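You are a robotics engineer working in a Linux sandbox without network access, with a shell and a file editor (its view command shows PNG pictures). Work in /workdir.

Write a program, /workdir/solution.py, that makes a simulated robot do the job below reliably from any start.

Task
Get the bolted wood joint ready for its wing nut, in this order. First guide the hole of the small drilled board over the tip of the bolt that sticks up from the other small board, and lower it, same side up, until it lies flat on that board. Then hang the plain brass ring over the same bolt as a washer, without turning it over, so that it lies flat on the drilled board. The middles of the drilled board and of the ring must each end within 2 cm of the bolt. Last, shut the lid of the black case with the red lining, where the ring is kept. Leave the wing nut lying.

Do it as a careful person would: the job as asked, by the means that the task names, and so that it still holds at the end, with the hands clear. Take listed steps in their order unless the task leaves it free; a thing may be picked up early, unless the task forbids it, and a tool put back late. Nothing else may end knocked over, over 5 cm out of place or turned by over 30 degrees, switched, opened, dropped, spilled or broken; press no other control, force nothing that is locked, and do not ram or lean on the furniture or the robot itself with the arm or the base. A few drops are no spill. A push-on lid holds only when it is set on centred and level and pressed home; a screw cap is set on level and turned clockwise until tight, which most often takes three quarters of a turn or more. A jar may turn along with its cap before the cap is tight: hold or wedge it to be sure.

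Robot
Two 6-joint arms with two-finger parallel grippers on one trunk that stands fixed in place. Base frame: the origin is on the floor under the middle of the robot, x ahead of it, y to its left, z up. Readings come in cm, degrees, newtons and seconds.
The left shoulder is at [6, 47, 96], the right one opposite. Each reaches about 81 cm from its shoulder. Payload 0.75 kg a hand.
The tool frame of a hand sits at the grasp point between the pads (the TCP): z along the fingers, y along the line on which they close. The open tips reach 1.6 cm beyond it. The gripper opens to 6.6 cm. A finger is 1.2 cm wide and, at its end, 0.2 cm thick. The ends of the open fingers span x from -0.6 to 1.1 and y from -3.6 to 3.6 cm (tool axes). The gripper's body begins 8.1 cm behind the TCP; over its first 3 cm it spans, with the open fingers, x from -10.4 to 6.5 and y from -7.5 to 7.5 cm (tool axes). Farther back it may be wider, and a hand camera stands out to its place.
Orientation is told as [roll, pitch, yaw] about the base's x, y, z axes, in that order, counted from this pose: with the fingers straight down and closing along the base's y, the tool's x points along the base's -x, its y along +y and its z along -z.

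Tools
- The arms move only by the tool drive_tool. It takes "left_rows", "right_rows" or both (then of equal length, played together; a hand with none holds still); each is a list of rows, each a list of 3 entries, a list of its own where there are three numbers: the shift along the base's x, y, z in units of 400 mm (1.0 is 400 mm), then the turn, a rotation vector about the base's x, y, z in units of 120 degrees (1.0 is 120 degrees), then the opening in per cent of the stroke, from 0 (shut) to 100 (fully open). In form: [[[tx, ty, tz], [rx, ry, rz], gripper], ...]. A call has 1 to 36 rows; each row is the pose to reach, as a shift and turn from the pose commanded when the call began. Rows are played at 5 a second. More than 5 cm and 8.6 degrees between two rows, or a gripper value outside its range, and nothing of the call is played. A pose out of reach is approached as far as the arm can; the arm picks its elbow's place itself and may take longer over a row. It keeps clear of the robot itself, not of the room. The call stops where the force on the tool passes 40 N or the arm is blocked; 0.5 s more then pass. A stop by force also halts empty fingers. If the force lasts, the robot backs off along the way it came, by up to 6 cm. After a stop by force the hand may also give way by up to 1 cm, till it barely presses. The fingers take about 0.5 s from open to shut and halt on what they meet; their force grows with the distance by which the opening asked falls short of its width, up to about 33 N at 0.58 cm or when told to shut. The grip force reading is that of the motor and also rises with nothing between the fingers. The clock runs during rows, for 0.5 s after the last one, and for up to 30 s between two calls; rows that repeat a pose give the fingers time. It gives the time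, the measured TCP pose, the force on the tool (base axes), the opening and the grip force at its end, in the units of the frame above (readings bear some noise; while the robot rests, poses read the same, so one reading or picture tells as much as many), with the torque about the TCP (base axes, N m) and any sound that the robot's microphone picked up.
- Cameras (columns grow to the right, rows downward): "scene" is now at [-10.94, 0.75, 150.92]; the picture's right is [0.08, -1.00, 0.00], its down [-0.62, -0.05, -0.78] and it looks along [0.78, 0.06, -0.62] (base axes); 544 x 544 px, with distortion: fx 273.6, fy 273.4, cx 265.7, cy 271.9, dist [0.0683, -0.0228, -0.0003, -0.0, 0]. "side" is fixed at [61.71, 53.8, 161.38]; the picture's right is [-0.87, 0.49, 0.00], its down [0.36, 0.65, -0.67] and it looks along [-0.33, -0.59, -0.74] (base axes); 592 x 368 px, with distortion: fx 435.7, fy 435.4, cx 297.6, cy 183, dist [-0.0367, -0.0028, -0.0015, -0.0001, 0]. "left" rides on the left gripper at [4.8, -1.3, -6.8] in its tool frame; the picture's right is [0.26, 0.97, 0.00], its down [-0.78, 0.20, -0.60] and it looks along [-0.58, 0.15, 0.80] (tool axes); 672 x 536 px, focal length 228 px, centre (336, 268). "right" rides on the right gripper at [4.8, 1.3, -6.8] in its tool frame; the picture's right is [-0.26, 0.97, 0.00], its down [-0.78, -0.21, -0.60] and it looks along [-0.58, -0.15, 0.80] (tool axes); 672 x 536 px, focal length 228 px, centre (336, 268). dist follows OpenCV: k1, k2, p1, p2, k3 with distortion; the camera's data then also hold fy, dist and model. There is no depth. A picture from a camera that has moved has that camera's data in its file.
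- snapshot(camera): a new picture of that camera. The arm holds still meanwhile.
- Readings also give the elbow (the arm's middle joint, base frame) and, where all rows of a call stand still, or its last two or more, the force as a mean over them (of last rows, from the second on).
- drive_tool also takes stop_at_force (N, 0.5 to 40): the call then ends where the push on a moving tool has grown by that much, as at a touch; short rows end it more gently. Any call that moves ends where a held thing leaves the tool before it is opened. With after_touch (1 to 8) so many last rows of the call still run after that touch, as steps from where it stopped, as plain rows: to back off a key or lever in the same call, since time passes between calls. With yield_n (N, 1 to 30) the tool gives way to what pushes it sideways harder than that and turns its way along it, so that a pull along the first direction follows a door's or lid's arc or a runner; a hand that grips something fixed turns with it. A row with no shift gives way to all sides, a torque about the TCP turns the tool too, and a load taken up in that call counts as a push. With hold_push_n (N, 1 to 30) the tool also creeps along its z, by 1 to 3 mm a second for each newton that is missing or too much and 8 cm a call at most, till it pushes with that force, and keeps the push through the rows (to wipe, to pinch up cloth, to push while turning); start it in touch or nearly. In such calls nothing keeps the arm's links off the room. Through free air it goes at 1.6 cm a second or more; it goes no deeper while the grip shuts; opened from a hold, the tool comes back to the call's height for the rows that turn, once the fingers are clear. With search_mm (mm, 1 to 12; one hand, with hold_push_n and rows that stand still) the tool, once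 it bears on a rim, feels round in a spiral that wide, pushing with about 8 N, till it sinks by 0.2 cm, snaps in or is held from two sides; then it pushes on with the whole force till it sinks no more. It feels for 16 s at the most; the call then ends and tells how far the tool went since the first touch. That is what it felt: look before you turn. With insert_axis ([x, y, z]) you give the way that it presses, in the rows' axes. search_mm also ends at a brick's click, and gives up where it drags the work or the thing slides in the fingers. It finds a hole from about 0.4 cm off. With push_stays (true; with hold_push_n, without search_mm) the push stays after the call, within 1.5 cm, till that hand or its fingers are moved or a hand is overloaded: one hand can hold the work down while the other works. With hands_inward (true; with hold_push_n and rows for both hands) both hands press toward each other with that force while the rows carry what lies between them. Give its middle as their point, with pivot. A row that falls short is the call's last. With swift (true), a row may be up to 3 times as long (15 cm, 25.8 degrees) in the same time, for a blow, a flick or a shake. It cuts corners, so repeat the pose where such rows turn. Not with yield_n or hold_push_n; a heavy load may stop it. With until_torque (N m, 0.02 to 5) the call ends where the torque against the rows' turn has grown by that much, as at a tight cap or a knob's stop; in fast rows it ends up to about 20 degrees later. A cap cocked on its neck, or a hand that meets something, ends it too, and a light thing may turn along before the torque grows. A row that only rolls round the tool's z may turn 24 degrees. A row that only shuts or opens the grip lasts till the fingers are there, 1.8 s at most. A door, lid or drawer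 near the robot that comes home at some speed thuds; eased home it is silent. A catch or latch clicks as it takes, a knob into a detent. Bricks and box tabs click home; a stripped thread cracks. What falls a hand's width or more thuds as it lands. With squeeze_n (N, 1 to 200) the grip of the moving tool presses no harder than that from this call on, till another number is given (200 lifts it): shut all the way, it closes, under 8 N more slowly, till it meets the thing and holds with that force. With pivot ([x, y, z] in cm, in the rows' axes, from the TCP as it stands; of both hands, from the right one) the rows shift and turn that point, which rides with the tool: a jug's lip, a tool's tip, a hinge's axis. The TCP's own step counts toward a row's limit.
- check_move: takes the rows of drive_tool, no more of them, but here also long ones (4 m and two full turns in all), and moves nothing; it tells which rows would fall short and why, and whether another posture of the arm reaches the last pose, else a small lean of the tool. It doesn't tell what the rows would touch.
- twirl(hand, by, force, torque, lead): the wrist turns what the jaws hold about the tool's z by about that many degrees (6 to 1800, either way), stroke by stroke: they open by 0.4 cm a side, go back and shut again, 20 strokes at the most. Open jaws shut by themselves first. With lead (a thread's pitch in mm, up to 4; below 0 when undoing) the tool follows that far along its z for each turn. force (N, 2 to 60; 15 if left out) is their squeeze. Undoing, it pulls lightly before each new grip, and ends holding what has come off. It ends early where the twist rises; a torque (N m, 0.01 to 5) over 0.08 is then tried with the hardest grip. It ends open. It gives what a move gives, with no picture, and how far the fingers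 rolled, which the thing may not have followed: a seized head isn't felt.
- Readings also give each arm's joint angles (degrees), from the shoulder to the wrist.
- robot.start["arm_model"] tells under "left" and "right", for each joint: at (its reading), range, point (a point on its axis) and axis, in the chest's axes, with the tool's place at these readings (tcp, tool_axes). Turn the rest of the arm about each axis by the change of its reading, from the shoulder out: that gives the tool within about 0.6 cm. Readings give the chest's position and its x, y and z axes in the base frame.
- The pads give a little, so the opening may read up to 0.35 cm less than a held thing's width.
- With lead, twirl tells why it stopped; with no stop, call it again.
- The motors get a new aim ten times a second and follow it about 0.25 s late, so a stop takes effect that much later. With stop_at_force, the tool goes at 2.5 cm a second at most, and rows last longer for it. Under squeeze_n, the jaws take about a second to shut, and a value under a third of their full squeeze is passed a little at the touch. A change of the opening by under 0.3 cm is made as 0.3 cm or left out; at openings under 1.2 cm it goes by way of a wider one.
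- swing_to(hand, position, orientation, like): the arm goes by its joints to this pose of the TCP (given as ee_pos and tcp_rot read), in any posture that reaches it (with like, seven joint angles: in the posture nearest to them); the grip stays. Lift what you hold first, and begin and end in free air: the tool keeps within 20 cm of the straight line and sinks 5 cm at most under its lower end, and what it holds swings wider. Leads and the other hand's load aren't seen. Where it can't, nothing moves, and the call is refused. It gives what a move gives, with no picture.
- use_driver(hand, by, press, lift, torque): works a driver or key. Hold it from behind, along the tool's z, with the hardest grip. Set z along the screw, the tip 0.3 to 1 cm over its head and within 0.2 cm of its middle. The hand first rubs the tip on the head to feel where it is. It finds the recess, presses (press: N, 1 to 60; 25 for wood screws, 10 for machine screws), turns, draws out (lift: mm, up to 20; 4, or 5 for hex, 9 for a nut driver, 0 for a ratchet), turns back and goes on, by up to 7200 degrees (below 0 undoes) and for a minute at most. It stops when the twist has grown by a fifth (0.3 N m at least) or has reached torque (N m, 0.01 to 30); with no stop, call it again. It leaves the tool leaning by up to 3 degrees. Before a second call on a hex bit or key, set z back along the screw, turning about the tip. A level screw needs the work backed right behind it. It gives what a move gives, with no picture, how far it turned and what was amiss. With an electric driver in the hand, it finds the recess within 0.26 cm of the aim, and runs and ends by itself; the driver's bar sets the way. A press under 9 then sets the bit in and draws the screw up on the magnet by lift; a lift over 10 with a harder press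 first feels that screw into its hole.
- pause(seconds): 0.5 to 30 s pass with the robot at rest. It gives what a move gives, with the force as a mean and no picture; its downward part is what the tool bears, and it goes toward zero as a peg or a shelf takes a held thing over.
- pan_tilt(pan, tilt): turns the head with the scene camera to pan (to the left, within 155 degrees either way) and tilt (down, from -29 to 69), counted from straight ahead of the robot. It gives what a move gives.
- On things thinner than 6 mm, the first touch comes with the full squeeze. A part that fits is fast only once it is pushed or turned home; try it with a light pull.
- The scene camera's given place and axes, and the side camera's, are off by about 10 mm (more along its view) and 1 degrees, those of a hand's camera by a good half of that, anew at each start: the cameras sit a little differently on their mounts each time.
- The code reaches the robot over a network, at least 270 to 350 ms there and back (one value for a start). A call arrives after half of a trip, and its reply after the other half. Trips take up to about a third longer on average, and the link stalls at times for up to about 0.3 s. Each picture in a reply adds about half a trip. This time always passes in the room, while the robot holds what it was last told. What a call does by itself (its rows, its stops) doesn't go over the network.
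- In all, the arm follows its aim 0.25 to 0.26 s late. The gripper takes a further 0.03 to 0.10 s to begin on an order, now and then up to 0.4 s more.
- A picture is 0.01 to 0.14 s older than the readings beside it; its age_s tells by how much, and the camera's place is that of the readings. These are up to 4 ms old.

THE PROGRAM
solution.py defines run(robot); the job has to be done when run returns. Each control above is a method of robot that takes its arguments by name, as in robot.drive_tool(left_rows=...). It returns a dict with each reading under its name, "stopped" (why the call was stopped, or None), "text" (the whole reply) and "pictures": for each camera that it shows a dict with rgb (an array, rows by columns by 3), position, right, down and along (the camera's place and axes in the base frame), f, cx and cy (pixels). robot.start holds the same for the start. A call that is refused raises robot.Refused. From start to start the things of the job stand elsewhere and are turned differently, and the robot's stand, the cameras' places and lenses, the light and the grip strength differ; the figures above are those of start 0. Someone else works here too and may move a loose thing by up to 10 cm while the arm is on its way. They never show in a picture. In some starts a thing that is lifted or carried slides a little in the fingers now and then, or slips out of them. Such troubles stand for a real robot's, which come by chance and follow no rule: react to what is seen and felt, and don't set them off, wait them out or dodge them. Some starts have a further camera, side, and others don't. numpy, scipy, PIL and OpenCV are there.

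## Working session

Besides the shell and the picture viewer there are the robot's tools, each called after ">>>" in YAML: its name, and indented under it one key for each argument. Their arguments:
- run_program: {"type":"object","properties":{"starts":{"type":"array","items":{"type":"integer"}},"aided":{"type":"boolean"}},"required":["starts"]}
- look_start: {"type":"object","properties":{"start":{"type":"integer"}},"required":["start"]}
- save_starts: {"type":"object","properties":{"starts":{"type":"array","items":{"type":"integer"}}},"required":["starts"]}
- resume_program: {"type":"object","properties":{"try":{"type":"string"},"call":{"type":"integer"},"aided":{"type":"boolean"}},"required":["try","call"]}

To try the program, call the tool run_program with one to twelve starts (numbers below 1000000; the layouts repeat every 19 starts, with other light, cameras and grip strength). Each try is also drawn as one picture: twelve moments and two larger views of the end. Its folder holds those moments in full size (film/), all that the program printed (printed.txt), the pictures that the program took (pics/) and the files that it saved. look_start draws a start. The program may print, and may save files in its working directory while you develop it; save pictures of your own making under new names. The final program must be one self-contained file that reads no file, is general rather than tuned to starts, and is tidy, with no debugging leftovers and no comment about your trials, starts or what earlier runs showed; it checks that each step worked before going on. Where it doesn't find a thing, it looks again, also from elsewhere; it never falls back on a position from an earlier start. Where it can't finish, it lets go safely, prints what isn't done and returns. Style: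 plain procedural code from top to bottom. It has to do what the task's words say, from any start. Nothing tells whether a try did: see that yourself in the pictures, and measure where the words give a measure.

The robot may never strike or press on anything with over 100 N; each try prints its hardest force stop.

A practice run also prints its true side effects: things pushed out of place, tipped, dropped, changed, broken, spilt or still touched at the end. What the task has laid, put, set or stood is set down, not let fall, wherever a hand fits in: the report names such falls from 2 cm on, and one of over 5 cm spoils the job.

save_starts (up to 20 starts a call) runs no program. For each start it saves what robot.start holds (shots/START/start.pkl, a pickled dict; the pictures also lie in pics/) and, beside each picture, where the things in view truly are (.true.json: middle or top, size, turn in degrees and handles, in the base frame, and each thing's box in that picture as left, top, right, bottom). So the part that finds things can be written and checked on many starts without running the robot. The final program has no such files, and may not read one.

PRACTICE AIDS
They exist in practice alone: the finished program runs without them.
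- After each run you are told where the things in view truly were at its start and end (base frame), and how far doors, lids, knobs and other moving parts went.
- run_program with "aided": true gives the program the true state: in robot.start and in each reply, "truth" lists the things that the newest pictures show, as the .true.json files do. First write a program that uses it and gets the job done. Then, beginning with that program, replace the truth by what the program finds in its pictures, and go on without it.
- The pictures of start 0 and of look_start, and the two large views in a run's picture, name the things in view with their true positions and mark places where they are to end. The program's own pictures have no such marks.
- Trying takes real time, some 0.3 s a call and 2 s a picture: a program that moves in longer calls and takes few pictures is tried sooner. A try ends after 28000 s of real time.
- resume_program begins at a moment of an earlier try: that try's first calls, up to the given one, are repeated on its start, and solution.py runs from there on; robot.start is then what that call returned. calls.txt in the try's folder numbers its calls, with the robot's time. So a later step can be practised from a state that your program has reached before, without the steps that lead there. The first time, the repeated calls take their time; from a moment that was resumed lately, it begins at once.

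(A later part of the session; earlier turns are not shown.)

>>> run_program:
  starts: [57,58,59,60,61,62,63,64,65,66,67,68]

```text
start 57: the program ran to its end; ended at 181 s after 102 calls; force stops 0; side effects: none; picture: runs/019_start57/film.png
truly, at the start (base frame, cm): drilled board middle [39.1, 24.4, 80.9], turned -90.0 degrees; board with bolt middle [44.4, 6.4, 83.1], turned 22.0 degrees; brass ring middle [37.9, -10.3, 85.4], turned -90.0 degrees; red-lined case lid middle [52.7, -15.4, 92.2], turned to 104.0 degrees (shut 0.0, open 104.0); cleaner spray trigger middle [41.7, -30.1, 102.6], turned to -0.0 degrees (shut 0.0, open 22.0); weed control spray trigger middle [50.9, -29.5, 102.6], turned to -0.0 degrees (shut 0.0, open 22.0); buffing pad middle [37.9, -10.3, 82.9], turned -90.0 degrees; cleaner spray bottle middle [39.3, -32.8, 93.5], turned -132.0 degrees; red-lined case middle [42.0, -14.8, 82.5], turned -93.0 degrees; coiled black cable middle [43.8, -18.4, 81.6]; weed control spray bottle middle [48.5, -32.2, 93.5], turned -132.0 degrees; wing nut middle [57.0, 13.0, 81.0], turned -90.0 degrees; small screwdriver middle [52.7, 31.2, 82.0], turned -2.0 degrees; glue bottle cap middle [30.8, -48.3, 91.1], turned -150.0 degrees; pliers handle middle [48.7, 33.6, 80.4], turned to 0.0 degrees (shut 0.0, open 30.0); smoked plastic case lid middle [69.9, -12.2, 104.3], turned to -0.0 degrees (shut 0.0, open 100.0)
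truly, at the end (base frame, cm): drilled board middle [44.5, 6.9, 82.8], turned -110.0 degrees; board with bolt middle [44.5, 6.8, 83.1], turned 22.0 degrees; brass ring middle [44.6, 7.0, 84.2], turned -72.0 degrees; red-lined case lid middle [42.0, -14.7, 86.2], turned to -0.0 degrees (shut 0.0, open 104.0); buffing pad middle [38.0, -10.2, 82.9], turned -90.0 degrees; cleaner spray trigger middle [41.7, -30.1, 102.6], turned to -0.0 degrees (shut 0.0, open 22.0); red-lined case middle [42.1, -14.7, 82.5], turned -93.0 degrees; coiled black cable middle [43.9, -18.4, 81.6]; cleaner spray bottle middle [39.3, -32.8, 93.5], turned -132.0 degrees; weed control spray trigger middle [50.9, -29.5, 102.6], turned to -0.0 degrees (shut 0.0, open 22.0); weed control spray bottle middle [48.5, -32.2, 93.5], turned -132.0 degrees; small screwdriver middle [52.7, 31.2, 82.0], turned -2.0 degrees; wing nut middle [57.0, 13.0, 81.0], turned -90.0 degrees; pliers handle middle [48.7, 33.6, 80.4], turned to 0.0 degrees (shut 0.0, open 30.0); pliers middle [48.5, 35.5, 80.4], turned -12.0 degrees; bent chrome tube middle [57.7, 30.3, 81.1], turned -106.0 degrees
truly, parts that move: red-lined case lid turns from 0 (shut) to 104 (open) degrees: 104 at the start, -0 to 104 on the way, -0 at the end; cleaner spray trigger turns from 0 (shut) to 22 (open) degrees: -0 at the start, -0 to -0 on the way, -0 at the end; weed control spray trigger turns from 0 (shut) to 22 (open) degrees: -0 at the start, -0 to -0 on the way, -0 at the end; pliers handle turns from 0 (shut) to 30 (open) degrees: 0 at the start, 0 to 0 on the way, 0 at the end; smoked plastic case lid turns from 0 (shut) to 100 (open) degrees: -0 at the start, -0 to -0 on the way, -0 at the end; parts organiser lid turns from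 0 (shut) to 92 (open) degrees: -0 at the start, -0 to -0 on the way, -0 at the end; clear storage box lid turns from 0 (shut) to 100 (open) degrees: -0 at the start, -0 to -0 on the way, -0 at the end

start 58: the program ran to its end; ended at 221 s after 132 calls; force stops 0; side effects: lap board tipped; picture: runs/019_start58/film.png
truly, at the start (base frame, cm): drilled board middle [44.2, 20.6, 80.9], turned -90.0 degrees; board with bolt middle [49.9, 4.2, 83.1], turned -50.0 degrees; brass ring middle [42.9, -15.3, 85.4], turned -90.0 degrees; red-lined case lid middle [57.7, -20.4, 92.2], turned to 104.0 degrees (shut 0.0, open 104.0); cleaner spray trigger middle [46.7, -35.1, 102.6], turned to -0.0 degrees (shut 0.0, open 22.0); buffing pad middle [42.9, -15.3, 82.9], turned -90.0 degrees; weed control spray trigger middle [55.9, -34.5, 102.6], turned to -0.0 degrees (shut 0.0, open 22.0); cleaner spray bottle middle [44.3, -37.8, 93.5], turned -132.0 degrees; red-lined case middle [47.0, -19.8, 82.5], turned -93.0 degrees; coiled black cable middle [48.8, -23.4, 81.6]; weed control spray bottle middle [53.5, -37.2, 93.5], turned -132.0 degrees; glue bottle cap middle [35.8, -53.3, 91.1], turned -150.0 degrees; small screwdriver middle [57.7, 26.2, 82.0], turned -2.0 degrees; glue bottle middle [35.8, -53.3, 86.2], turned -150.0 degrees; smoked plastic case lid middle [74.9, -17.1, 104.3], turned to -0.0 degrees (shut 0.0, open 100.0)
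truly, at the end (base frame, cm): drilled board middle [45.4, 2.7, 82.8], turned 70.0 degrees; board with bolt middle [45.4, 2.7, 83.1], turned -48.0 degrees; brass ring middle [45.4, 2.9, 84.2], turned -73.0 degrees; red-lined case lid middle [46.9, -19.9, 86.2], turned to -0.0 degrees (shut 0.0, open 104.0); buffing pad middle [42.8, -15.4, 82.9], turned -89.0 degrees; cleaner spray trigger middle [46.7, -35.1, 102.6], turned to -0.0 degrees (shut 0.0, open 22.0); red-lined case middle [46.9, -19.9, 82.5], turned -92.0 degrees; coiled black cable middle [48.7, -23.5, 81.6]; cleaner spray bottle middle [44.3, -37.8, 93.5], turned -132.0 degrees; weed control spray trigger middle [55.9, -34.5, 102.6], turned to -0.0 degrees (shut 0.0, open 22.0); weed control spray bottle middle [53.5, -37.2, 93.5], turned -132.0 degrees; small screwdriver middle [57.7, 26.2, 82.0], turned -2.0 degrees; wing nut middle [62.0, 8.0, 81.0], turned -90.0 degrees; pliers handle middle [53.7, 28.6, 80.4], turned to 0.0 degrees (shut 0.0, open 30.0); pliers middle [53.5, 30.5, 80.4], turned -12.0 degrees; bent chrome tube middle [62.6, 25.3, 81.1], turned -106.0 degrees
truly, parts that move: red-lined case lid turns from 0 (shut) to 104 (open) degrees: 104 at the start, -0 to 104 on the way, -0 at the end; cleaner spray trigger turns from 0 (shut) to 22 (open) degrees: -0 at the start, -0 to -0 on the way, -0 at the end; weed control spray trigger turns from 0 (shut) to 22 (open) degrees: -0 at the start, -0 to -0 on the way, -0 at the end; smoked plastic case lid turns from 0 (shut) to 100 (open) degrees: -0 at the start, -0 to -0 on the way, -0 at the end; pliers handle turns from 0 (shut) to 30 (open) degrees: 0 at the start, 0 to 0 on the way, 0 at the end; oilstone box lid turns from 0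 (shut) to 108 (open) degrees: 108 at the start, 108 to 108 on the way, 108 at the end; parts organiser lid turns from 0 (shut) to 92 (open) degrees: -0 at the start, -0 to -0 on the way, -0 at the end; clear storage box lid turns from 0 (shut) to 100 (open) degrees: -0 at the start, -0 to -0 on the way, -0 at the end
mount_board: the thing slipped out of the fingers
check_board: the drilled board is not on the bolt

start 59: the program ran to its end; ended at 193 s after 110 calls; force stops 0; side effects: none; picture: runs/019_start59/film.png
truly, at the start (base frame, cm): drilled board middle [42.2, 16.3, 80.9], turned -90.0 degrees; board with bolt middle [39.2, 4.8, 83.1], turned 30.0 degrees; brass ring middle [37.9, -15.3, 85.4], turned -90.0 degrees; red-lined case lid middle [52.7, -20.4, 92.2], turned to 104.0 degrees (shut 0.0, open 104.0); cleaner spray trigger middle [41.7, -35.1, 102.6], turned to -0.0 degrees (shut 0.0, open 22.0); weed control spray trigger middle [50.9, -34.5, 102.6], turned to -0.0 degrees (shut 0.0, open 22.0); cleaner spray bottle middle [39.3, -37.8, 93.5], turned -132.0 degrees; weed control spray bottle middle [48.5, -37.2, 93.5], turned -132.0 degrees; buffing pad middle [37.9, -15.3, 82.9], turned -90.0 degrees; coiled black cable middle [43.8, -23.4, 81.6]; red-lined case middle [42.0, -19.8, 82.5], turned -93.0 degrees; glue bottle cap middle [30.8, -53.3, 91.1], turned -150.0 degrees; glue bottle middle [30.8, -53.3, 86.2], turned -150.0 degrees; smoked plastic case lid middle [69.9, -17.1, 104.3], turned to -0.0 degrees (shut 0.0, open 100.0); smoked plastic case middle [70.0, -17.1, 101.0], turned -90.0 degrees; putty tin middle [41.3, -58.5, 90.8], turned -150.0 degrees
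truly, at the end (base frame, cm): drilled board middle [39.3, 4.8, 82.8], turned -119.0 degrees; board with bolt middle [39.3, 4.9, 83.1], turned 30.0 degrees; brass ring middle [39.6, 4.7, 84.2], turned -74.0 degrees; red-lined case lid middle [42.1, -19.7, 86.2], turned to -0.0 degrees (shut 0.0, open 104.0); buffing pad middle [38.2, -15.1, 82.9], turned -90.0 degrees; cleaner spray trigger middle [41.7, -35.1, 102.6], turned to -0.0 degrees (shut 0.0, open 22.0); red-lined case middle [42.2, -19.7, 82.5], turned -93.0 degrees; coiled black cable middle [44.0, -23.3, 81.6]; cleaner spray bottle middle [39.3, -37.8, 93.5], turned -132.0 degrees; weed control spray trigger middle [50.9, -34.5, 102.6], turned to -0.0 degrees (shut 0.0, open 22.0); weed control spray bottle middle [48.5, -37.2, 93.5], turned -132.0 degrees; small screwdriver middle [52.7, 26.2, 82.0], turned -2.0 degrees; wing nut middle [57.0, 8.0, 81.0], turned -90.0 degrees; pliers handle middle [48.7, 28.6, 80.4], turned to 0.0 degrees (shut 0.0, open 30.0); pliers middle [48.5, 30.5, 80.4], turned -12.0 degrees; bent chrome tube middle [57.6, 25.3, 81.1], turned -106.0 degrees
truly, parts that move: red-lined case lid turns from 0 (shut) to 104 (open) degrees: 104 at the start, -0 to 104 on the way, -0 at the end; cleaner spray trigger turns from 0 (shut) to 22 (open) degrees: -0 at the start, -0 to -0 on the way, -0 at the end; weed control spray trigger turns from 0 (shut) to 22 (open) degrees: -0 at the start, -0 to -0 on the way, -0 at the end; smoked plastic case lid turns from 0 (shut) to 100 (open) degrees: -0 at the start, -0 to -0 on the way, -0 at the end; pliers handle turns from 0 (shut) to 30 (open) degrees: 0 at the start, 0 to 0 on the way, 0 at the end; parts organiser lid turns from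 0 (shut) to 92 (open) degrees: -0 at the start, -0 to -0 on the way, -0 at the end; clear storage box lid turns from 0 (shut) to 100 (open) degrees: -0 at the start, -0 to -0 on the way, -0 at the end

start 60: the program ran to its end; ended at 176 s after 99 calls; force stops 0; side effects: none; picture: runs/019_start60/film.png
truly, at the start (base frame, cm): drilled board middle [37.3, 19.0, 80.9], turned -90.0 degrees; board with bolt middle [39.6, 4.6, 83.1], turned -95.0 degrees; brass ring middle [37.9, -15.3, 85.4], turned -90.0 degrees; red-lined case lid middle [52.7, -20.4, 92.2], turned to 104.0 degrees (shut 0.0, open 104.0); cleaner spray trigger middle [41.7, -35.1, 102.6], turned to -0.0 degrees (shut 0.0, open 22.0); weed control spray trigger middle [50.9, -34.5, 102.6], turned to -0.0 degrees (shut 0.0, open 22.0); buffing pad middle [37.9, -15.3, 82.9], turned -90.0 degrees; cleaner spray bottle middle [39.3, -37.8, 93.5], turned -132.0 degrees; red-lined case middle [42.0, -19.8, 82.5], turned -93.0 degrees; coiled black cable middle [43.8, -23.4, 81.6]; weed control spray bottle middle [48.5, -37.2, 93.5], turned -132.0 degrees; smoked plastic case lid middle [69.9, -17.2, 104.3], turned to -0.0 degrees (shut 0.0, open 100.0); small screwdriver middle [52.7, 26.2, 82.0], turned -2.0 degrees; glue bottle cap middle [30.8, -53.3, 91.1], turned -150.0 degrees; smoked plastic case middle [70.0, -17.2, 101.0], turned -90.0 degrees; wing nut middle [57.0, 8.0, 81.0], turned -90.0 degrees
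truly, at the end (base frame, cm): drilled board middle [39.8, 4.7, 82.8], turned -116.0 degrees; board with bolt middle [39.7, 4.7, 83.1], turned -95.0 degrees; brass ring middle [39.8, 4.7, 84.2], turned -73.0 degrees; red-lined case lid middle [41.9, -19.8, 86.2], turned to -0.0 degrees (shut 0.0, open 104.0); buffing pad middle [37.9, -15.3, 82.9], turned -90.0 degrees; cleaner spray trigger middle [41.7, -35.1, 102.6], turned to -0.0 degrees (shut 0.0, open 22.0); red-lined case middle [42.0, -19.8, 82.5], turned -93.0 degrees; coiled black cable middle [43.8, -23.5, 81.6]; weed control spray trigger middle [50.9, -34.5, 102.6], turned to -0.0 degrees (shut 0.0, open 22.0); cleaner spray bottle middle [39.3, -37.8, 93.5], turned -132.0 degrees; weed control spray bottle middle [48.5, -37.2, 93.5], turned -132.0 degrees; small screwdriver middle [52.7, 26.2, 82.0], turned -2.0 degrees; wing nut middle [57.0, 8.0, 81.0], turned -90.0 degrees; pliers handle middle [48.7, 28.6, 80.4], turned to 0.0 degrees (shut 0.0, open 30.0); pliers middle [48.5, 30.5, 80.4], turned -12.0 degrees; bent chrome tube middle [57.7, 25.3, 81.1], turned -106.0 degrees
truly, parts that move: red-lined case lid turns from 0 (shut) to 104 (open) degrees: 104 at the start, -0 to 104 on the way, -0 at the end; cleaner spray trigger turns from 0 (shut) to 22 (open) degrees: -0 at the start, -0 to -0 on the way, -0 at the end; weed control spray trigger turns from 0 (shut) to 22 (open) degrees: -0 at the start, -0 to -0 on the way, -0 at the end; smoked plastic case lid turns from 0 (shut) to 100 (open) degrees: -0 at the start, -0 to -0 on the way, -0 at the end; pliers handle turns from 0 (shut) to 30 (open) degrees: 0 at the start, 0 to 0 on the way, 0 at the end; parts organiser lid turns from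 0 (shut) to 92 (open) degrees: -0 at the start, -0 to -0 on the way, -0 at the end; clear storage box lid turns from 0 (shut) to 100 (open) degrees: -0 at the start, -0 to -0 on the way, -0 at the end

start 61: the program ran to its end; ended at 237 s after 140 calls; force stops 0; side effects: none; picture: runs/019_start61/film.png
truly, at the start (base frame, cm): drilled board middle [41.4, 21.0, 80.9], turned -90.0 degrees; board with bolt middle [39.1, 6.2, 83.1], turned -84.0 degrees; brass ring middle [37.9, -15.3, 85.4], turned -90.0 degrees; red-lined case lid middle [52.7, -20.4, 92.2], turned to 104.0 degrees (shut 0.0, open 104.0); cleaner spray trigger middle [41.7, -35.1, 102.6], turned to -0.0 degrees (shut 0.0, open 22.0); weed control spray trigger middle [50.9, -34.5, 102.6], turned to -0.0 degrees (shut 0.0, open 22.0); buffing pad middle [37.9, -15.3, 82.9], turned -90.0 degrees; cleaner spray bottle middle [39.3, -37.8, 93.5], turned -132.0 degrees; red-lined case middle [42.0, -19.8, 82.5], turned -93.0 degrees; coiled black cable middle [43.8, -23.4, 81.6]; weed control spray bottle middle [48.5, -37.2, 93.5], turned -132.0 degrees; glue bottle cap middle [30.8, -53.3, 91.1], turned -150.0 degrees; smoked plastic case lid middle [69.9, -17.1, 104.3], turned to -0.0 degrees (shut 0.0, open 100.0); small screwdriver middle [52.7, 26.2, 82.0], turned -2.0 degrees; wing nut middle [57.0, 8.0, 81.0], turned -90.0 degrees; smoked plastic case middle [70.0, -17.1, 101.0], turned -90.0 degrees
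truly, at the end (base frame, cm): 
truly, parts that move: red-lined case lid turns from 0 (shut) to 104 (open) degrees: 104 at the start, 104 to 104 on the way, 104 at the end; cleaner spray trigger turns from 0 (shut) to 22 (open) degrees: -0 at the start, -0 to -0 on the way, -0 at the end; weed control spray trigger turns from 0 (shut) to 22 (open) degrees: -0 at the start, -0 to -0 on the way, -0 at the end; smoked plastic case lid turns from 0 (shut) to 100 (open) degrees: -0 at the start, -0 to -0 on the way, -0 at the end; pliers handle turns from 0 (shut) to 30 (open) degrees: 0 at the start, 0 to 0 on the way, 0 at the end; oilstone box lid turns from 0 (shut) to 108 (open) degrees: 108 at the start, 108 to 108 on the way, 108 at the end; hand drill crank turns from 0 (shut) to 360 (open) degrees: 0 at the start, 0 to 0 on the way, 0 at the end; hand drill chuck turns from 0 (shut) to 360 (open) degrees: 0 at the start, 0 to 0 on the way, 0 at the end
hang_ring: the thing slipped out of the fingers
check_ring: the ring is not round the bolt

start 62: the program ran to its end; ended at 175 s after 102 calls; force stops 0; side effects: none; picture: runs/019_start62/film.png
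truly, at the start (base frame, cm): drilled board middle [35.3, 15.3, 80.9], turned -90.0 degrees; board with bolt middle [34.0, -1.9, 83.1], turned 5.0 degrees; brass ring middle [32.9, -15.3, 85.4], turned -90.0 degrees; red-lined case lid middle [47.7, -20.4, 92.2], turned to 104.0 degrees (shut 0.0, open 104.0); cleaner spray trigger middle [36.7, -35.1, 102.6], turned to -0.0 degrees (shut 0.0, open 22.0); weed control spray trigger middle [45.9, -34.5, 102.6], turned to -0.0 degrees (shut 0.0, open 22.0); cleaner spray bottle middle [34.3, -37.8, 93.5], turned -132.0 degrees; weed control spray bottle middle [43.5, -37.2, 93.5], turned -132.0 degrees; coiled black cable middle [38.8, -23.4, 81.6]; buffing pad middle [32.9, -15.3, 82.9], turned -90.0 degrees; red-lined case middle [37.0, -19.8, 82.5], turned -93.0 degrees; glue bottle cap middle [26.6, -52.8, 91.1], turned -153.0 degrees; smoked plastic case lid middle [64.9, -17.2, 104.3], turned to -0.0 degrees (shut 0.0, open 100.0); smoked plastic case middle [65.0, -17.2, 101.0], turned -90.0 degrees; wing nut middle [52.0, 8.0, 81.0], turned -90.0 degrees; glue bottle middle [26.6, -52.8, 86.2], turned -153.0 degrees
truly, at the end (base frame, cm): drilled board middle [34.0, -1.9, 82.8], turned -105.0 degrees; board with bolt middle [34.0, -1.9, 83.1], turned 5.0 degrees; brass ring middle [34.1, -1.8, 84.2], turned -78.0 degrees; red-lined case lid middle [37.0, -19.8, 86.2], turned to -0.0 degrees (shut 0.0, open 104.0); cleaner spray trigger middle [36.7, -35.1, 102.6], turned to -0.0 degrees (shut 0.0, open 22.0); buffing pad middle [32.9, -15.3, 82.9], turned -90.0 degrees; red-lined case middle [37.1, -19.8, 82.5], turned -93.0 degrees; coiled black cable middle [38.8, -23.5, 81.6]; weed control spray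 trigger middle [45.9, -34.5, 102.6], turned to -0.0 degrees (shut 0.0, open 22.0); cleaner spray bottle middle [34.3, -37.8, 93.5], turned -132.0 degrees; weed control spray bottle middle [43.5, -37.2, 93.5], turned -132.0 degrees; small screwdriver middle [47.7, 26.2, 82.0], turned -2.0 degrees; wing nut middle [52.0, 8.0, 81.0], turned -90.0 degrees; pliers handle middle [43.7, 28.6, 80.4], turned to 0.0 degrees (shut 0.0, open 30.0); pliers middle [43.5, 30.5, 80.4], turned -12.0 degrees; bent chrome tube middle [52.7, 25.3, 81.1], turned -106.0 degrees
truly, parts that move: red-lined case lid turns from 0 (shut) to 104 (open) degrees: 104 at the start, -0 to 104 on the way, -0 at the end; cleaner spray trigger turns from 0 (shut) to 22 (open) degrees: -0 at the start, -0 to -0 on the way, -0 at the end; weed control spray trigger turns from 0 (shut) to 22 (open) degrees: -0 at the start, -0 to -0 on the way, -0 at the end; smoked plastic case lid turns from 0 (shut) to 100 (open) degrees: -0 at the start, -0 to -0 on the way, -0 at the end; pliers handle turns from 0 (shut) to 30 (open) degrees: 0 at the start, 0 to 0 on the way, 0 at the end; oilstone box lid turns from 0 (shut) to 108 (open) degrees: 108 at the start, 108 to 108 on the way, 108 at the end; parts organiser lid turns from 0 (shut) to 92 (open) degrees: -0 at the start, -0 to -0 on the way, -0 at the end; clear storage box lid turns from 0 (shut) to 100 (open) degrees: -0 at the start, -0 to -0 on the way, -0 at the end

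start 63: the program ran to its end; ended at 210 s after 130 calls; force stops 0; side effects: none; picture: runs/019_start63/film.png
truly, at the start (base frame, cm): drilled board middle [39.9, 20.4, 80.9], turned -90.0 degrees; board with bolt middle [44.6, 5.7, 83.1], turned -80.0 degrees; brass ring middle [37.9, -15.3, 85.4], turned -90.0 degrees; red-lined case lid middle [52.7, -20.4, 92.2], turned to 104.0 degrees (shut 0.0, open 104.0); cleaner spray trigger middle [41.7, -35.1, 102.6], turned to -0.0 degrees (shut 0.0, open 22.0); weed control spray trigger middle [50.9, -34.5, 102.6], turned to -0.0 degrees (shut 0.0, open 22.0); cleaner spray bottle middle [39.3, -37.8, 93.5], turned -132.0 degrees; weed control spray bottle middle [48.5, -37.2, 93.5], turned -132.0 degrees; buffing pad middle [37.9, -15.3, 82.9], turned -90.0 degrees; coiled black cable middle [43.8, -23.4, 81.6]; red-lined case middle [42.0, -19.8, 82.5], turned -93.0 degrees; glue bottle cap middle [30.8, -53.3, 91.1], turned -150.0 degrees; glue bottle middle [30.8, -53.3, 86.2], turned -150.0 degrees; smoked plastic case lid middle [69.9, -17.1, 104.3], turned to -0.0 degrees (shut 0.0, open 100.0); smoked plastic case middle [70.0, -17.1, 101.0], turned -90.0 degrees; putty tin middle [41.3, -58.5, 90.8], turned -150.0 degrees
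truly, at the end (base frame, cm): drilled board middle [44.7, 6.1, 82.8], turned -111.0 degrees; board with bolt middle [44.6, 6.1, 83.1], turned -80.0 degrees; brass ring middle [44.6, 6.2, 84.2], turned -68.0 degrees; red-lined case lid middle [42.0, -20.0, 86.2], turned to -0.0 degrees (shut 0.0, open 104.0); buffing pad middle [38.0, -15.4, 82.9], turned -90.0 degrees; cleaner spray trigger middle [41.7, -35.1, 102.6], turned to -0.0 degrees (shut 0.0, open 22.0); red-lined case middle [42.0, -20.0, 82.5], turned -93.0 degrees; coiled black cable middle [43.8, -23.6, 81.6]; weed control spray trigger middle [50.9, -34.5, 102.6], turned to -0.0 degrees (shut 0.0, open 22.0); cleaner spray bottle middle [39.3, -37.8, 93.5], turned -132.0 degrees; weed control spray bottle middle [48.5, -37.2, 93.5], turned -132.0 degrees; small screwdriver middle [52.7, 26.2, 82.0], turned -2.0 degrees; wing nut middle [57.0, 8.0, 81.0], turned -90.0 degrees; pliers handle middle [48.7, 28.6, 80.4], turned to 0.0 degrees (shut 0.0, open 30.0); pliers middle [48.5, 30.5, 80.4], turned -12.0 degrees; smoked plastic case middle [70.0, -17.1, 101.0], turned -90.0 degrees
truly, parts that move: red-lined case lid turns from 0 (shut) to 104 (open) degrees: 104 at the start, -0 to 104 on the way, -0 at the end; cleaner spray trigger turns from 0 (shut) to 22 (open) degrees: -0 at the start, -0 to -0 on the way, -0 at the end; weed control spray trigger turns from 0 (shut) to 22 (open) degrees: -0 at the start, -0 to -0 on the way, -0 at the end; smoked plastic case lid turns from 0 (shut) to 100 (open) degrees: -0 at the start, -0 to -0 on the way, -0 at the end; pliers handle turns from 0 (shut) to 30 (open) degrees: 0 at the start, 0 to 0 on the way, 0 at the end; parts organiser lid turns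 from 0 (shut) to 92 (open) degrees: -0 at the start, -0 to -0 on the way, -0 at the end; clear storage box lid turns from 0 (shut) to 100 (open) degrees: -0 at the start, -0 to -0 on the way, -0 at the end

start 64: the program ran to its end; ended at 196 s after 113 calls; force stops 0; side effects: none; picture: runs/019_start64/film.png
truly, at the start (base frame, cm): drilled board middle [39.6, 23.1, 80.9], turned -90.0 degrees; board with bolt middle [44.6, 13.0, 83.1], turned -173.0 degrees; brass ring middle [37.9, -10.3, 85.4], turned -90.0 degrees; red-lined case lid middle [52.7, -15.4, 92.2], turned to 104.0 degrees (shut 0.0, open 104.0); cleaner spray trigger middle [41.7, -30.1, 102.6], turned to -0.0 degrees (shut 0.0, open 22.0); weed control spray trigger middle [50.9, -29.5, 102.6], turned to -0.0 degrees (shut 0.0, open 22.0); cleaner spray bottle middle [39.3, -32.8, 93.5], turned -132.0 degrees; buffing pad middle [37.9, -10.3, 82.9], turned -90.0 degrees; weed control spray bottle middle [48.5, -32.2, 93.5], turned -132.0 degrees; red-lined case middle [42.0, -14.8, 82.5], turned -93.0 degrees; coiled black cable middle [43.8, -18.4, 81.6]; glue bottle cap middle [30.8, -48.3, 91.1], turned -150.0 degrees; glue bottle middle [30.8, -48.3, 86.2], turned -150.0 degrees; smoked plastic case lid middle [69.9, -12.1, 104.3], turned to -0.0 degrees (shut 0.0, open 100.0); smoked plastic case middle [70.0, -12.1, 101.0], turned -90.0 degrees; wing nut middle [57.0, 13.0, 81.0], turned -90.0 degrees
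truly, at the end (base frame, cm): drilled board middle [44.8, 13.1, 82.8], turned -105.0 degrees; board with bolt middle [44.7, 13.0, 83.1], turned -173.0 degrees; brass ring middle [45.2, 12.6, 84.2], turned -70.0 degrees; red-lined case lid middle [41.6, -14.7, 86.2], turned to -0.0 degrees (shut 0.0, open 104.0); buffing pad middle [37.6, -10.4, 82.9], turned -88.0 degrees; cleaner spray trigger middle [41.7, -30.1, 102.6], turned to -0.0 degrees (shut 0.0, open 22.0); red-lined case middle [41.7, -14.7, 82.5], turned -92.0 degrees; coiled black cable middle [43.5, -18.3, 81.6]; cleaner spray bottle middle [39.3, -32.8, 93.5], turned -132.0 degrees; weed control spray trigger middle [50.9, -29.5, 102.6], turned to -0.0 degrees (shut 0.0, open 22.0); weed control spray bottle middle [48.5, -32.2, 93.5], turned -132.0 degrees; small screwdriver middle [52.7, 31.2, 82.0], turned -2.0 degrees; wing nut middle [57.0, 13.0, 81.0], turned -90.0 degrees; pliers handle middle [48.7, 33.6, 80.4], turned to 0.0 degrees (shut 0.0, open 30.0); pliers middle [48.5, 35.5, 80.4], turned -12.0 degrees; bent chrome tube middle [57.6, 30.3, 81.1], turned -106.0 degrees
truly, parts that move: red-lined case lid turns from 0 (shut) to 104 (open) degrees: 104 at the start, -0 to 104 on the way, -0 at the end; cleaner spray trigger turns from 0 (shut) to 22 (open) degrees: -0 at the start, -0 to -0 on the way, -0 at the end; weed control spray trigger turns from 0 (shut) to 22 (open) degrees: -0 at the start, -0 to -0 on the way, -0 at the end; smoked plastic case lid turns from 0 (shut) to 100 (open) degrees: -0 at the start, -0 to -0 on the way, -0 at the end; pliers handle turns from 0 (shut) to 30 (open) degrees: 0 at the start, 0 to 0 on the way, 0 at the end; parts organiser lid turns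 from 0 (shut) to 92 (open) degrees: -0 at the start, -0 to -0 on the way, -0 at the end; clear storage box lid turns from 0 (shut) to 100 (open) degrees: -0 at the start, -0 to -0 on the way, -0 at the end

start 65: the program ran to its end; ended at 179 s after 103 calls; force stops 0; side effects: none; picture: runs/019_start65/film.png
truly, at the start (base frame, cm): drilled board middle [43.4, 14.2, 80.9], turned -90.0 degrees; board with bolt middle [47.1, 2.7, 83.1], turned 162.0 degrees; brass ring middle [42.9, -10.3, 85.4], turned -90.0 degrees; red-lined case lid middle [57.7, -15.4, 92.2], turned to 104.0 degrees (shut 0.0, open 104.0); cleaner spray trigger middle [46.7, -30.1, 102.6], turned to -0.0 degrees (shut 0.0, open 22.0); weed control spray trigger middle [55.9, -29.5, 102.6], turned to -0.0 degrees (shut 0.0, open 22.0); cleaner spray bottle middle [44.3, -32.8, 93.5], turned -132.0 degrees; buffing pad middle [42.9, -10.3, 82.9], turned -90.0 degrees; weed control spray bottle middle [53.5, -32.2, 93.5], turned -132.0 degrees; glue bottle cap middle [35.8, -48.3, 91.1], turned -150.0 degrees; red-lined case middle [47.0, -14.8, 82.5], turned -93.0 degrees; coiled black cable middle [48.8, -18.4, 81.6]; glue bottle middle [35.8, -48.3, 86.2], turned -150.0 degrees; putty tin middle [46.3, -53.5, 90.8], turned -150.0 degrees
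truly, at the end (base frame, cm): drilled board middle [47.2, 2.6, 82.8], turned -105.0 degrees; board with bolt middle [47.2, 2.7, 83.1], turned 162.0 degrees; brass ring middle [47.7, 2.6, 84.2], turned -74.0 degrees; red-lined case lid middle [47.4, -15.0, 86.2], turned to -0.0 degrees (shut 0.0, open 104.0); buffing pad middle [43.4, -10.4, 82.9], turned -90.0 degrees; cleaner spray trigger middle [46.7, -30.1, 102.6], turned to -0.0 degrees (shut 0.0, open 22.0); red-lined case middle [47.4, -15.0, 82.5], turned -93.0 degrees; coiled black cable middle [49.2, -18.6, 81.6]; cleaner spray bottle middle [44.3, -32.8, 93.5], turned -132.0 degrees; weed control spray trigger middle [55.9, -29.5, 102.6], turned to -0.0 degrees (shut 0.0, open 22.0); weed control spray bottle middle [53.5, -32.2, 93.5], turned -132.0 degrees; small screwdriver middle [57.7, 31.2, 82.0], turned -2.0 degrees; wing nut middle [62.0, 13.0, 81.0], turned -90.0 degrees; pliers handle middle [53.7, 33.6, 80.4], turned to 0.0 degrees (shut 0.0, open 30.0); pliers middle [53.5, 35.5, 80.4], turned -12.0 degrees; bent chrome tube middle [62.7, 30.3, 81.1], turned -106.0 degrees
truly, parts that move: red-lined case lid turns from 0 (shut) to 104 (open) degrees: 104 at the start, -0 to 104 on the way, -0 at the end; cleaner spray trigger turns from 0 (shut) to 22 (open) degrees: -0 at the start, -0 to -0 on the way, -0 at the end; weed control spray trigger turns from 0 (shut) to 22 (open) degrees: -0 at the start, -0 to -0 on the way, -0 at the end; pliers handle turns from 0 (shut) to 30 (open) degrees: 0 at the start, 0 to 0 on the way, 0 at the end; parts organiser lid turns from 0 (shut) to 92 (open) degrees: -0 at the start, -0 to -0 on the way, -0 at the end; smoked plastic case lid turns from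 0 (shut) to 100 (open) degrees: -0 at the start, -0 to -0 on the way, -0 at the end; clear storage box lid turns from 0 (shut) to 100 (open) degrees: -0 at the start, -0 to -0 on the way, -0 at the end

start 66: the program ran to its end; ended at 192 s after 106 calls; force stops 0; side effects: none; picture: runs/019_start66/film.png
truly, at the start (base frame, cm): drilled board middle [55.5, 15.3, 80.9], turned -90.0 degrees; board with bolt middle [46.2, 0.6, 83.1], turned 58.0 degrees; brass ring middle [42.9, -15.3, 85.4], turned -90.0 degrees; red-lined case lid middle [57.7, -20.4, 92.2], turned to 104.0 degrees (shut 0.0, open 104.0); cleaner spray trigger middle [46.7, -35.1, 102.6], turned to -0.0 degrees (shut 0.0, open 22.0); weed control spray trigger middle [55.9, -34.5, 102.6], turned to -0.0 degrees (shut 0.0, open 22.0); cleaner spray bottle middle [44.3, -37.8, 93.5], turned -132.0 degrees; buffing pad middle [42.9, -15.3, 82.9], turned -90.0 degrees; weed control spray bottle middle [53.5, -37.2, 93.5], turned -132.0 degrees; red-lined case middle [47.0, -19.8, 82.5], turned -93.0 degrees; coiled black cable middle [48.8, -23.4, 81.6]; glue bottle cap middle [35.8, -53.3, 91.1], turned -150.0 degrees; glue bottle middle [35.8, -53.3, 86.2], turned -150.0 degrees; putty tin middle [46.3, -58.5, 90.8], turned -150.0 degrees; steel rod middle [50.3, -61.2, 97.2], turned 2.0 degrees; small screwdriver middle [57.7, 26.2, 82.0], turned -2.0 degrees
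truly, at the end (base frame, cm): drilled board middle [46.3, 0.4, 82.8], turned -112.0 degrees; board with bolt middle [46.3, 0.5, 83.1], turned 59.0 degrees; brass ring middle [46.6, 0.3, 84.2], turned -80.0 degrees; red-lined case lid middle [47.0, -19.9, 86.2], turned to -0.0 degrees (shut 0.0, open 104.0); buffing pad middle [43.1, -15.3, 82.9], turned -90.0 degrees; cleaner spray trigger middle [46.7, -35.1, 102.6], turned to -0.0 degrees (shut 0.0, open 22.0); red-lined case middle [47.1, -19.9, 82.5], turned -92.0 degrees; coiled black cable middle [48.9, -23.5, 81.6]; cleaner spray bottle middle [44.3, -37.8, 93.5], turned -132.0 degrees; weed control spray trigger middle [55.9, -34.5, 102.6], turned to -0.0 degrees (shut 0.0, open 22.0); weed control spray bottle middle [53.5, -37.2, 93.5], turned -132.0 degrees; small screwdriver middle [57.7, 26.2, 82.0], turned -2.0 degrees; wing nut middle [62.0, 8.0, 81.0], turned -90.0 degrees; pliers handle middle [53.7, 28.6, 80.4], turned to 0.0 degrees (shut 0.0, open 30.0); pliers middle [53.5, 30.5, 80.4], turned -12.0 degrees; bent chrome tube middle [62.6, 25.3, 81.1], turned -106.0 degrees
truly, parts that move: red-lined case lid turns from 0 (shut) to 104 (open) degrees: 104 at the start, -0 to 104 on the way, -0 at the end; cleaner spray trigger turns from 0 (shut) to 22 (open) degrees: -0 at the start, -0 to -0 on the way, -0 at the end; weed control spray trigger turns from 0 (shut) to 22 (open) degrees: -0 at the start, -0 to -0 on the way, -0 at the end; pliers handle turns from 0 (shut) to 30 (open) degrees: 0 at the start, 0 to 0 on the way, 0 at the end; oilstone box lid turns from 0 (shut) to 108 (open) degrees: 108 at the start, 108 to 108 on the way, 108 at the end; parts organiser lid turns from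 0 (shut) to 92 (open) degrees: -0 at the start, -0 to -0 on the way, -0 at the end; smoked plastic case lid turns from 0 (shut) to 100 (open) degrees: -0 at the start, -0 to -0 on the way, -0 at the end; clear storage box lid turns from 0 (shut) to 100 (open) degrees: -0 at the start, -0 to -0 on the way, -0 at the end

start 67: the program ran to its end; ended at 203 s after 116 calls; force stops 0; side effects: none; picture: runs/019_start67/film.png
truly, at the start (base frame, cm): drilled board middle [44.2, 18.6, 80.9], turned -90.0 degrees; board with bolt middle [47.0, 3.2, 83.1], turned -7.0 degrees; brass ring middle [42.9, -15.3, 85.4], turned -90.0 degrees; red-lined case lid middle [57.7, -20.4, 92.2], turned to 104.0 degrees (shut 0.0, open 104.0); cleaner spray trigger middle [46.7, -35.1, 102.6], turned to -0.0 degrees (shut 0.0, open 22.0); weed control spray trigger middle [55.9, -34.5, 102.6], turned to -0.0 degrees (shut 0.0, open 22.0); cleaner spray bottle middle [44.3, -37.8, 93.5], turned -132.0 degrees; buffing pad middle [42.9, -15.3, 82.9], turned -90.0 degrees; weed control spray bottle middle [53.5, -37.2, 93.5], turned -132.0 degrees; red-lined case middle [47.0, -19.8, 82.5], turned -93.0 degrees; coiled black cable middle [48.8, -23.4, 81.6]; glue bottle cap middle [35.8, -53.3, 91.1], turned -150.0 degrees; glue bottle middle [35.8, -53.3, 86.2], turned -150.0 degrees; putty tin middle [46.3, -58.5, 90.8], turned -150.0 degrees; smoked plastic case lid middle [74.9, -17.1, 104.3], turned to -0.0 degrees (shut 0.0, open 100.0); steel rod middle [50.3, -61.2, 97.2], turned 2.0 degrees
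truly, at the end (base frame, cm): drilled board middle [47.0, 3.2, 82.8], turned -109.0 degrees; board with bolt middle [47.1, 3.2, 83.1], turned -7.0 degrees; brass ring middle [47.2, 3.3, 84.2], turned -76.0 degrees; red-lined case lid middle [46.9, -19.8, 86.2], turned to -0.0 degrees (shut 0.0, open 104.0); buffing pad middle [42.9, -15.3, 82.9], turned -90.0 degrees; cleaner spray trigger middle [46.7, -35.1, 102.6], turned to -0.0 degrees (shut 0.0, open 22.0); red-lined case middle [47.0, -19.8, 82.5], turned -93.0 degrees; coiled black cable middle [48.8, -23.5, 81.6]; cleaner spray bottle middle [44.3, -37.8, 93.5], turned -132.0 degrees; weed control spray trigger middle [55.9, -34.5, 102.6], turned to -0.0 degrees (shut 0.0, open 22.0); weed control spray bottle middle [53.5, -37.2, 93.5], turned -132.0 degrees; small screwdriver middle [57.7, 26.2, 82.0], turned -2.0 degrees; wing nut middle [62.0, 8.0, 81.0], turned -90.0 degrees; pliers handle middle [53.7, 28.6, 80.4], turned to 0.0 degrees (shut 0.0, open 30.0); pliers middle [53.5, 30.5, 80.4], turned -12.0 degrees; bent chrome tube middle [62.6, 25.3, 81.1], turned -106.0 degrees
truly, parts that move: red-lined case lid turns from 0 (shut) to 104 (open) degrees: 104 at the start, -0 to 104 on the way, -0 at the end; cleaner spray trigger turns from 0 (shut) to 22 (open) degrees: -0 at the start, -0 to -0 on the way, -0 at the end; weed control spray trigger turns from 0 (shut) to 22 (open) degrees: -0 at the start, -0 to -0 on the way, -0 at the end; smoked plastic case lid turns from 0 (shut) to 100 (open) degrees: -0 at the start, -0 to -0 on the way, -0 at the end; pliers handle turns from 0 (shut) to 30 (open) degrees: 0 at the start, 0 to 0 on the way, 0 at the end; parts organiser lid turns from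 0 (shut) to 92 (open) degrees: -0 at the start, -0 to -0 on the way, -0 at the end; clear storage box lid turns from 0 (shut) to 100 (open) degrees: -0 at the start, -0 to -0 on the way, -0 at the end
mount_board: the thing slipped out of the fingers
check_board: the drilled board is not on the bolt

start 68: the program ran to its end; ended at 169 s after 90 calls; force stops 0; side effects: none; picture: runs/019_start68/film.png
truly, at the start (base frame, cm): drilled board middle [38.6, 25.2, 80.9], turned -90.0 degrees; board with bolt middle [41.0, 10.3, 83.1], turned 103.0 degrees; brass ring middle [37.9, -10.3, 85.4], turned -90.0 degrees; red-lined case lid middle [52.7, -15.4, 92.2], turned to 104.0 degrees (shut 0.0, open 104.0); cleaner spray trigger middle [41.7, -30.1, 102.6], turned to -0.0 degrees (shut 0.0, open 22.0); buffing pad middle [37.9, -10.3, 82.9], turned -90.0 degrees; weed control spray trigger middle [50.9, -29.5, 102.6], turned to -0.0 degrees (shut 0.0, open 22.0); cleaner spray bottle middle [39.3, -32.8, 93.5], turned -132.0 degrees; red-lined case middle [42.0, -14.8, 82.5], turned -93.0 degrees; coiled black cable middle [43.8, -18.4, 81.6]; weed control spray bottle middle [48.5, -32.2, 93.5], turned -132.0 degrees; glue bottle cap middle [30.8, -48.3, 91.1], turned -150.0 degrees; small screwdriver middle [52.7, 31.2, 82.0], turned -2.0 degrees; wing nut middle [57.0, 13.0, 81.0], turned -90.0 degrees; pliers handle middle [48.7, 33.6, 80.4], turned to 0.0 degrees (shut 0.0, open 30.0); glue bottle middle [30.8, -48.3, 86.2], turned -150.0 degrees
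truly, at the end (base frame, cm): drilled board middle [41.1, 10.3, 82.8], turned -109.0 degrees; board with bolt middle [41.0, 10.3, 83.1], turned 103.0 degrees; brass ring middle [41.3, 10.2, 84.2], turned -70.0 degrees; red-lined case lid middle [42.0, -14.8, 86.2], turned to -0.0 degrees (shut 0.0, open 104.0); cleaner spray trigger middle [41.7, -30.1, 102.6], turned to -0.0 degrees (shut 0.0, open 22.0); buffing pad middle [37.9, -10.3, 82.9], turned -90.0 degrees; red-lined case middle [42.0, -14.8, 82.5], turned -93.0 degrees; coiled black cable middle [43.8, -18.4, 81.6]; weed control spray trigger middle [50.9, -29.5, 102.6], turned to -0.0 degrees (shut 0.0, open 22.0); cleaner spray bottle middle [39.3, -32.8, 93.5], turned -132.0 degrees; weed control spray bottle middle [48.5, -32.2, 93.5], turned -132.0 degrees; small screwdriver middle [52.7, 31.2, 82.0], turned -2.0 degrees; wing nut middle [57.0, 13.0, 81.0], turned -90.0 degrees; pliers handle middle [48.7, 33.6, 80.4], turned to 0.0 degrees (shut 0.0, open 30.0); pliers middle [48.5, 35.5, 80.4], turned -12.0 degrees; smoked plastic case middle [70.0, -12.2, 101.0], turned -90.0 degrees
truly, parts that move: red-lined case lid turns from 0 (shut) to 104 (open) degrees: 104 at the start, -0 to 104 on the way, -0 at the end; cleaner spray trigger turns from 0 (shut) to 22 (open) degrees: -0 at the start, -0 to -0 on the way, -0 at the end; weed control spray trigger turns from 0 (shut) to 22 (open) degrees: -0 at the start, -0 to -0 on the way, -0 at the end; pliers handle turns from 0 (shut) to 30 (open) degrees: 0 at the start, 0 to 0 on the way, 0 at the end; smoked plastic case lid turns from 0 (shut) to 100 (open) degrees: -0 at the start, -0 to -0 on the way, -0 at the end; parts organiser lid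 turns from 0 (shut) to 92 (open) degrees: -0 at the start, -0 to -0 on the way, -0 at the end; clear storage box lid turns from 0 (shut) to 100 (open) degrees: -0 at the start, -0 to -0 on the way, -0 at the end
```

```bash
cd /workdir; cat runs/019_start61/printed.txt; tail -45 runs/019_start61/calls.txt | cut -c1-200; ls runs/019_start61/pics | tail -30
```

```text
hang_ring: the thing slipped out of the fingers
check_ring: the ring is not round the bolt
96 146.9 s snapshot
97 148.4 s drive_tool
98 148.7 s snapshot
99 150.8 s drive_tool
100 153.7 s drive_tool
101 155.1 s drive_tool
102 157.6 s drive_tool
103 158.8 s drive_tool
104 159.2 s snapshot
105 160.6 s drive_tool
106 163.7 s drive_tool
107 165.5 s drive_tool
108 167.6 s drive_tool
109 169.6 s drive_tool
110 171.3 s drive_tool
111 171.7 s snapshot
112 173.7 s drive_tool
113 175.6 s drive_tool
114 175.9 s snapshot
115 181.6 s drive_tool
116 182.8 s drive_tool
117 189.1 s drive_tool
118 189.4 s snapshot
119 191.5 s drive_tool
120 197.8 s drive_tool
121 201.6 s drive_tool
122 202.9 s drive_tool
123 206.0 s drive_tool
124 207.6 s drive_tool
125 209.3 s drive_tool
126 210.9 s drive_tool
127 212.4 s drive_tool
128 214.2 s drive_tool
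129 216.1 s drive_tool
130 218.7 s drive_tool
131 220.4 s drive_tool
132 220.7 s snapshot
133 224.8 s drive_tool
134 226.4 s drive_tool
135 228.1 s drive_tool
136 229.7 s drive_tool
137 231.4 s drive_tool
138 233.0 s drive_tool
139 236.3 s drive_tool
140 236.6 s snapshot
098_left.json
098_left.png
100_left.json
100_left.png
104_left.json
104_left.png
105_left.json
105_left.png
110_left.json
110_left.png
113_left.json
113_left.png
116_left.json
116_left.png
118_left.json
118_left.png
120_left.json
120_left.png
128_left.json
128_left.png
136_left.json
136_left.png
139_left.json
139_left.png
144_right.json
144_right.png
161_left.json
161_left.png
170_left.json
170_left.png
```

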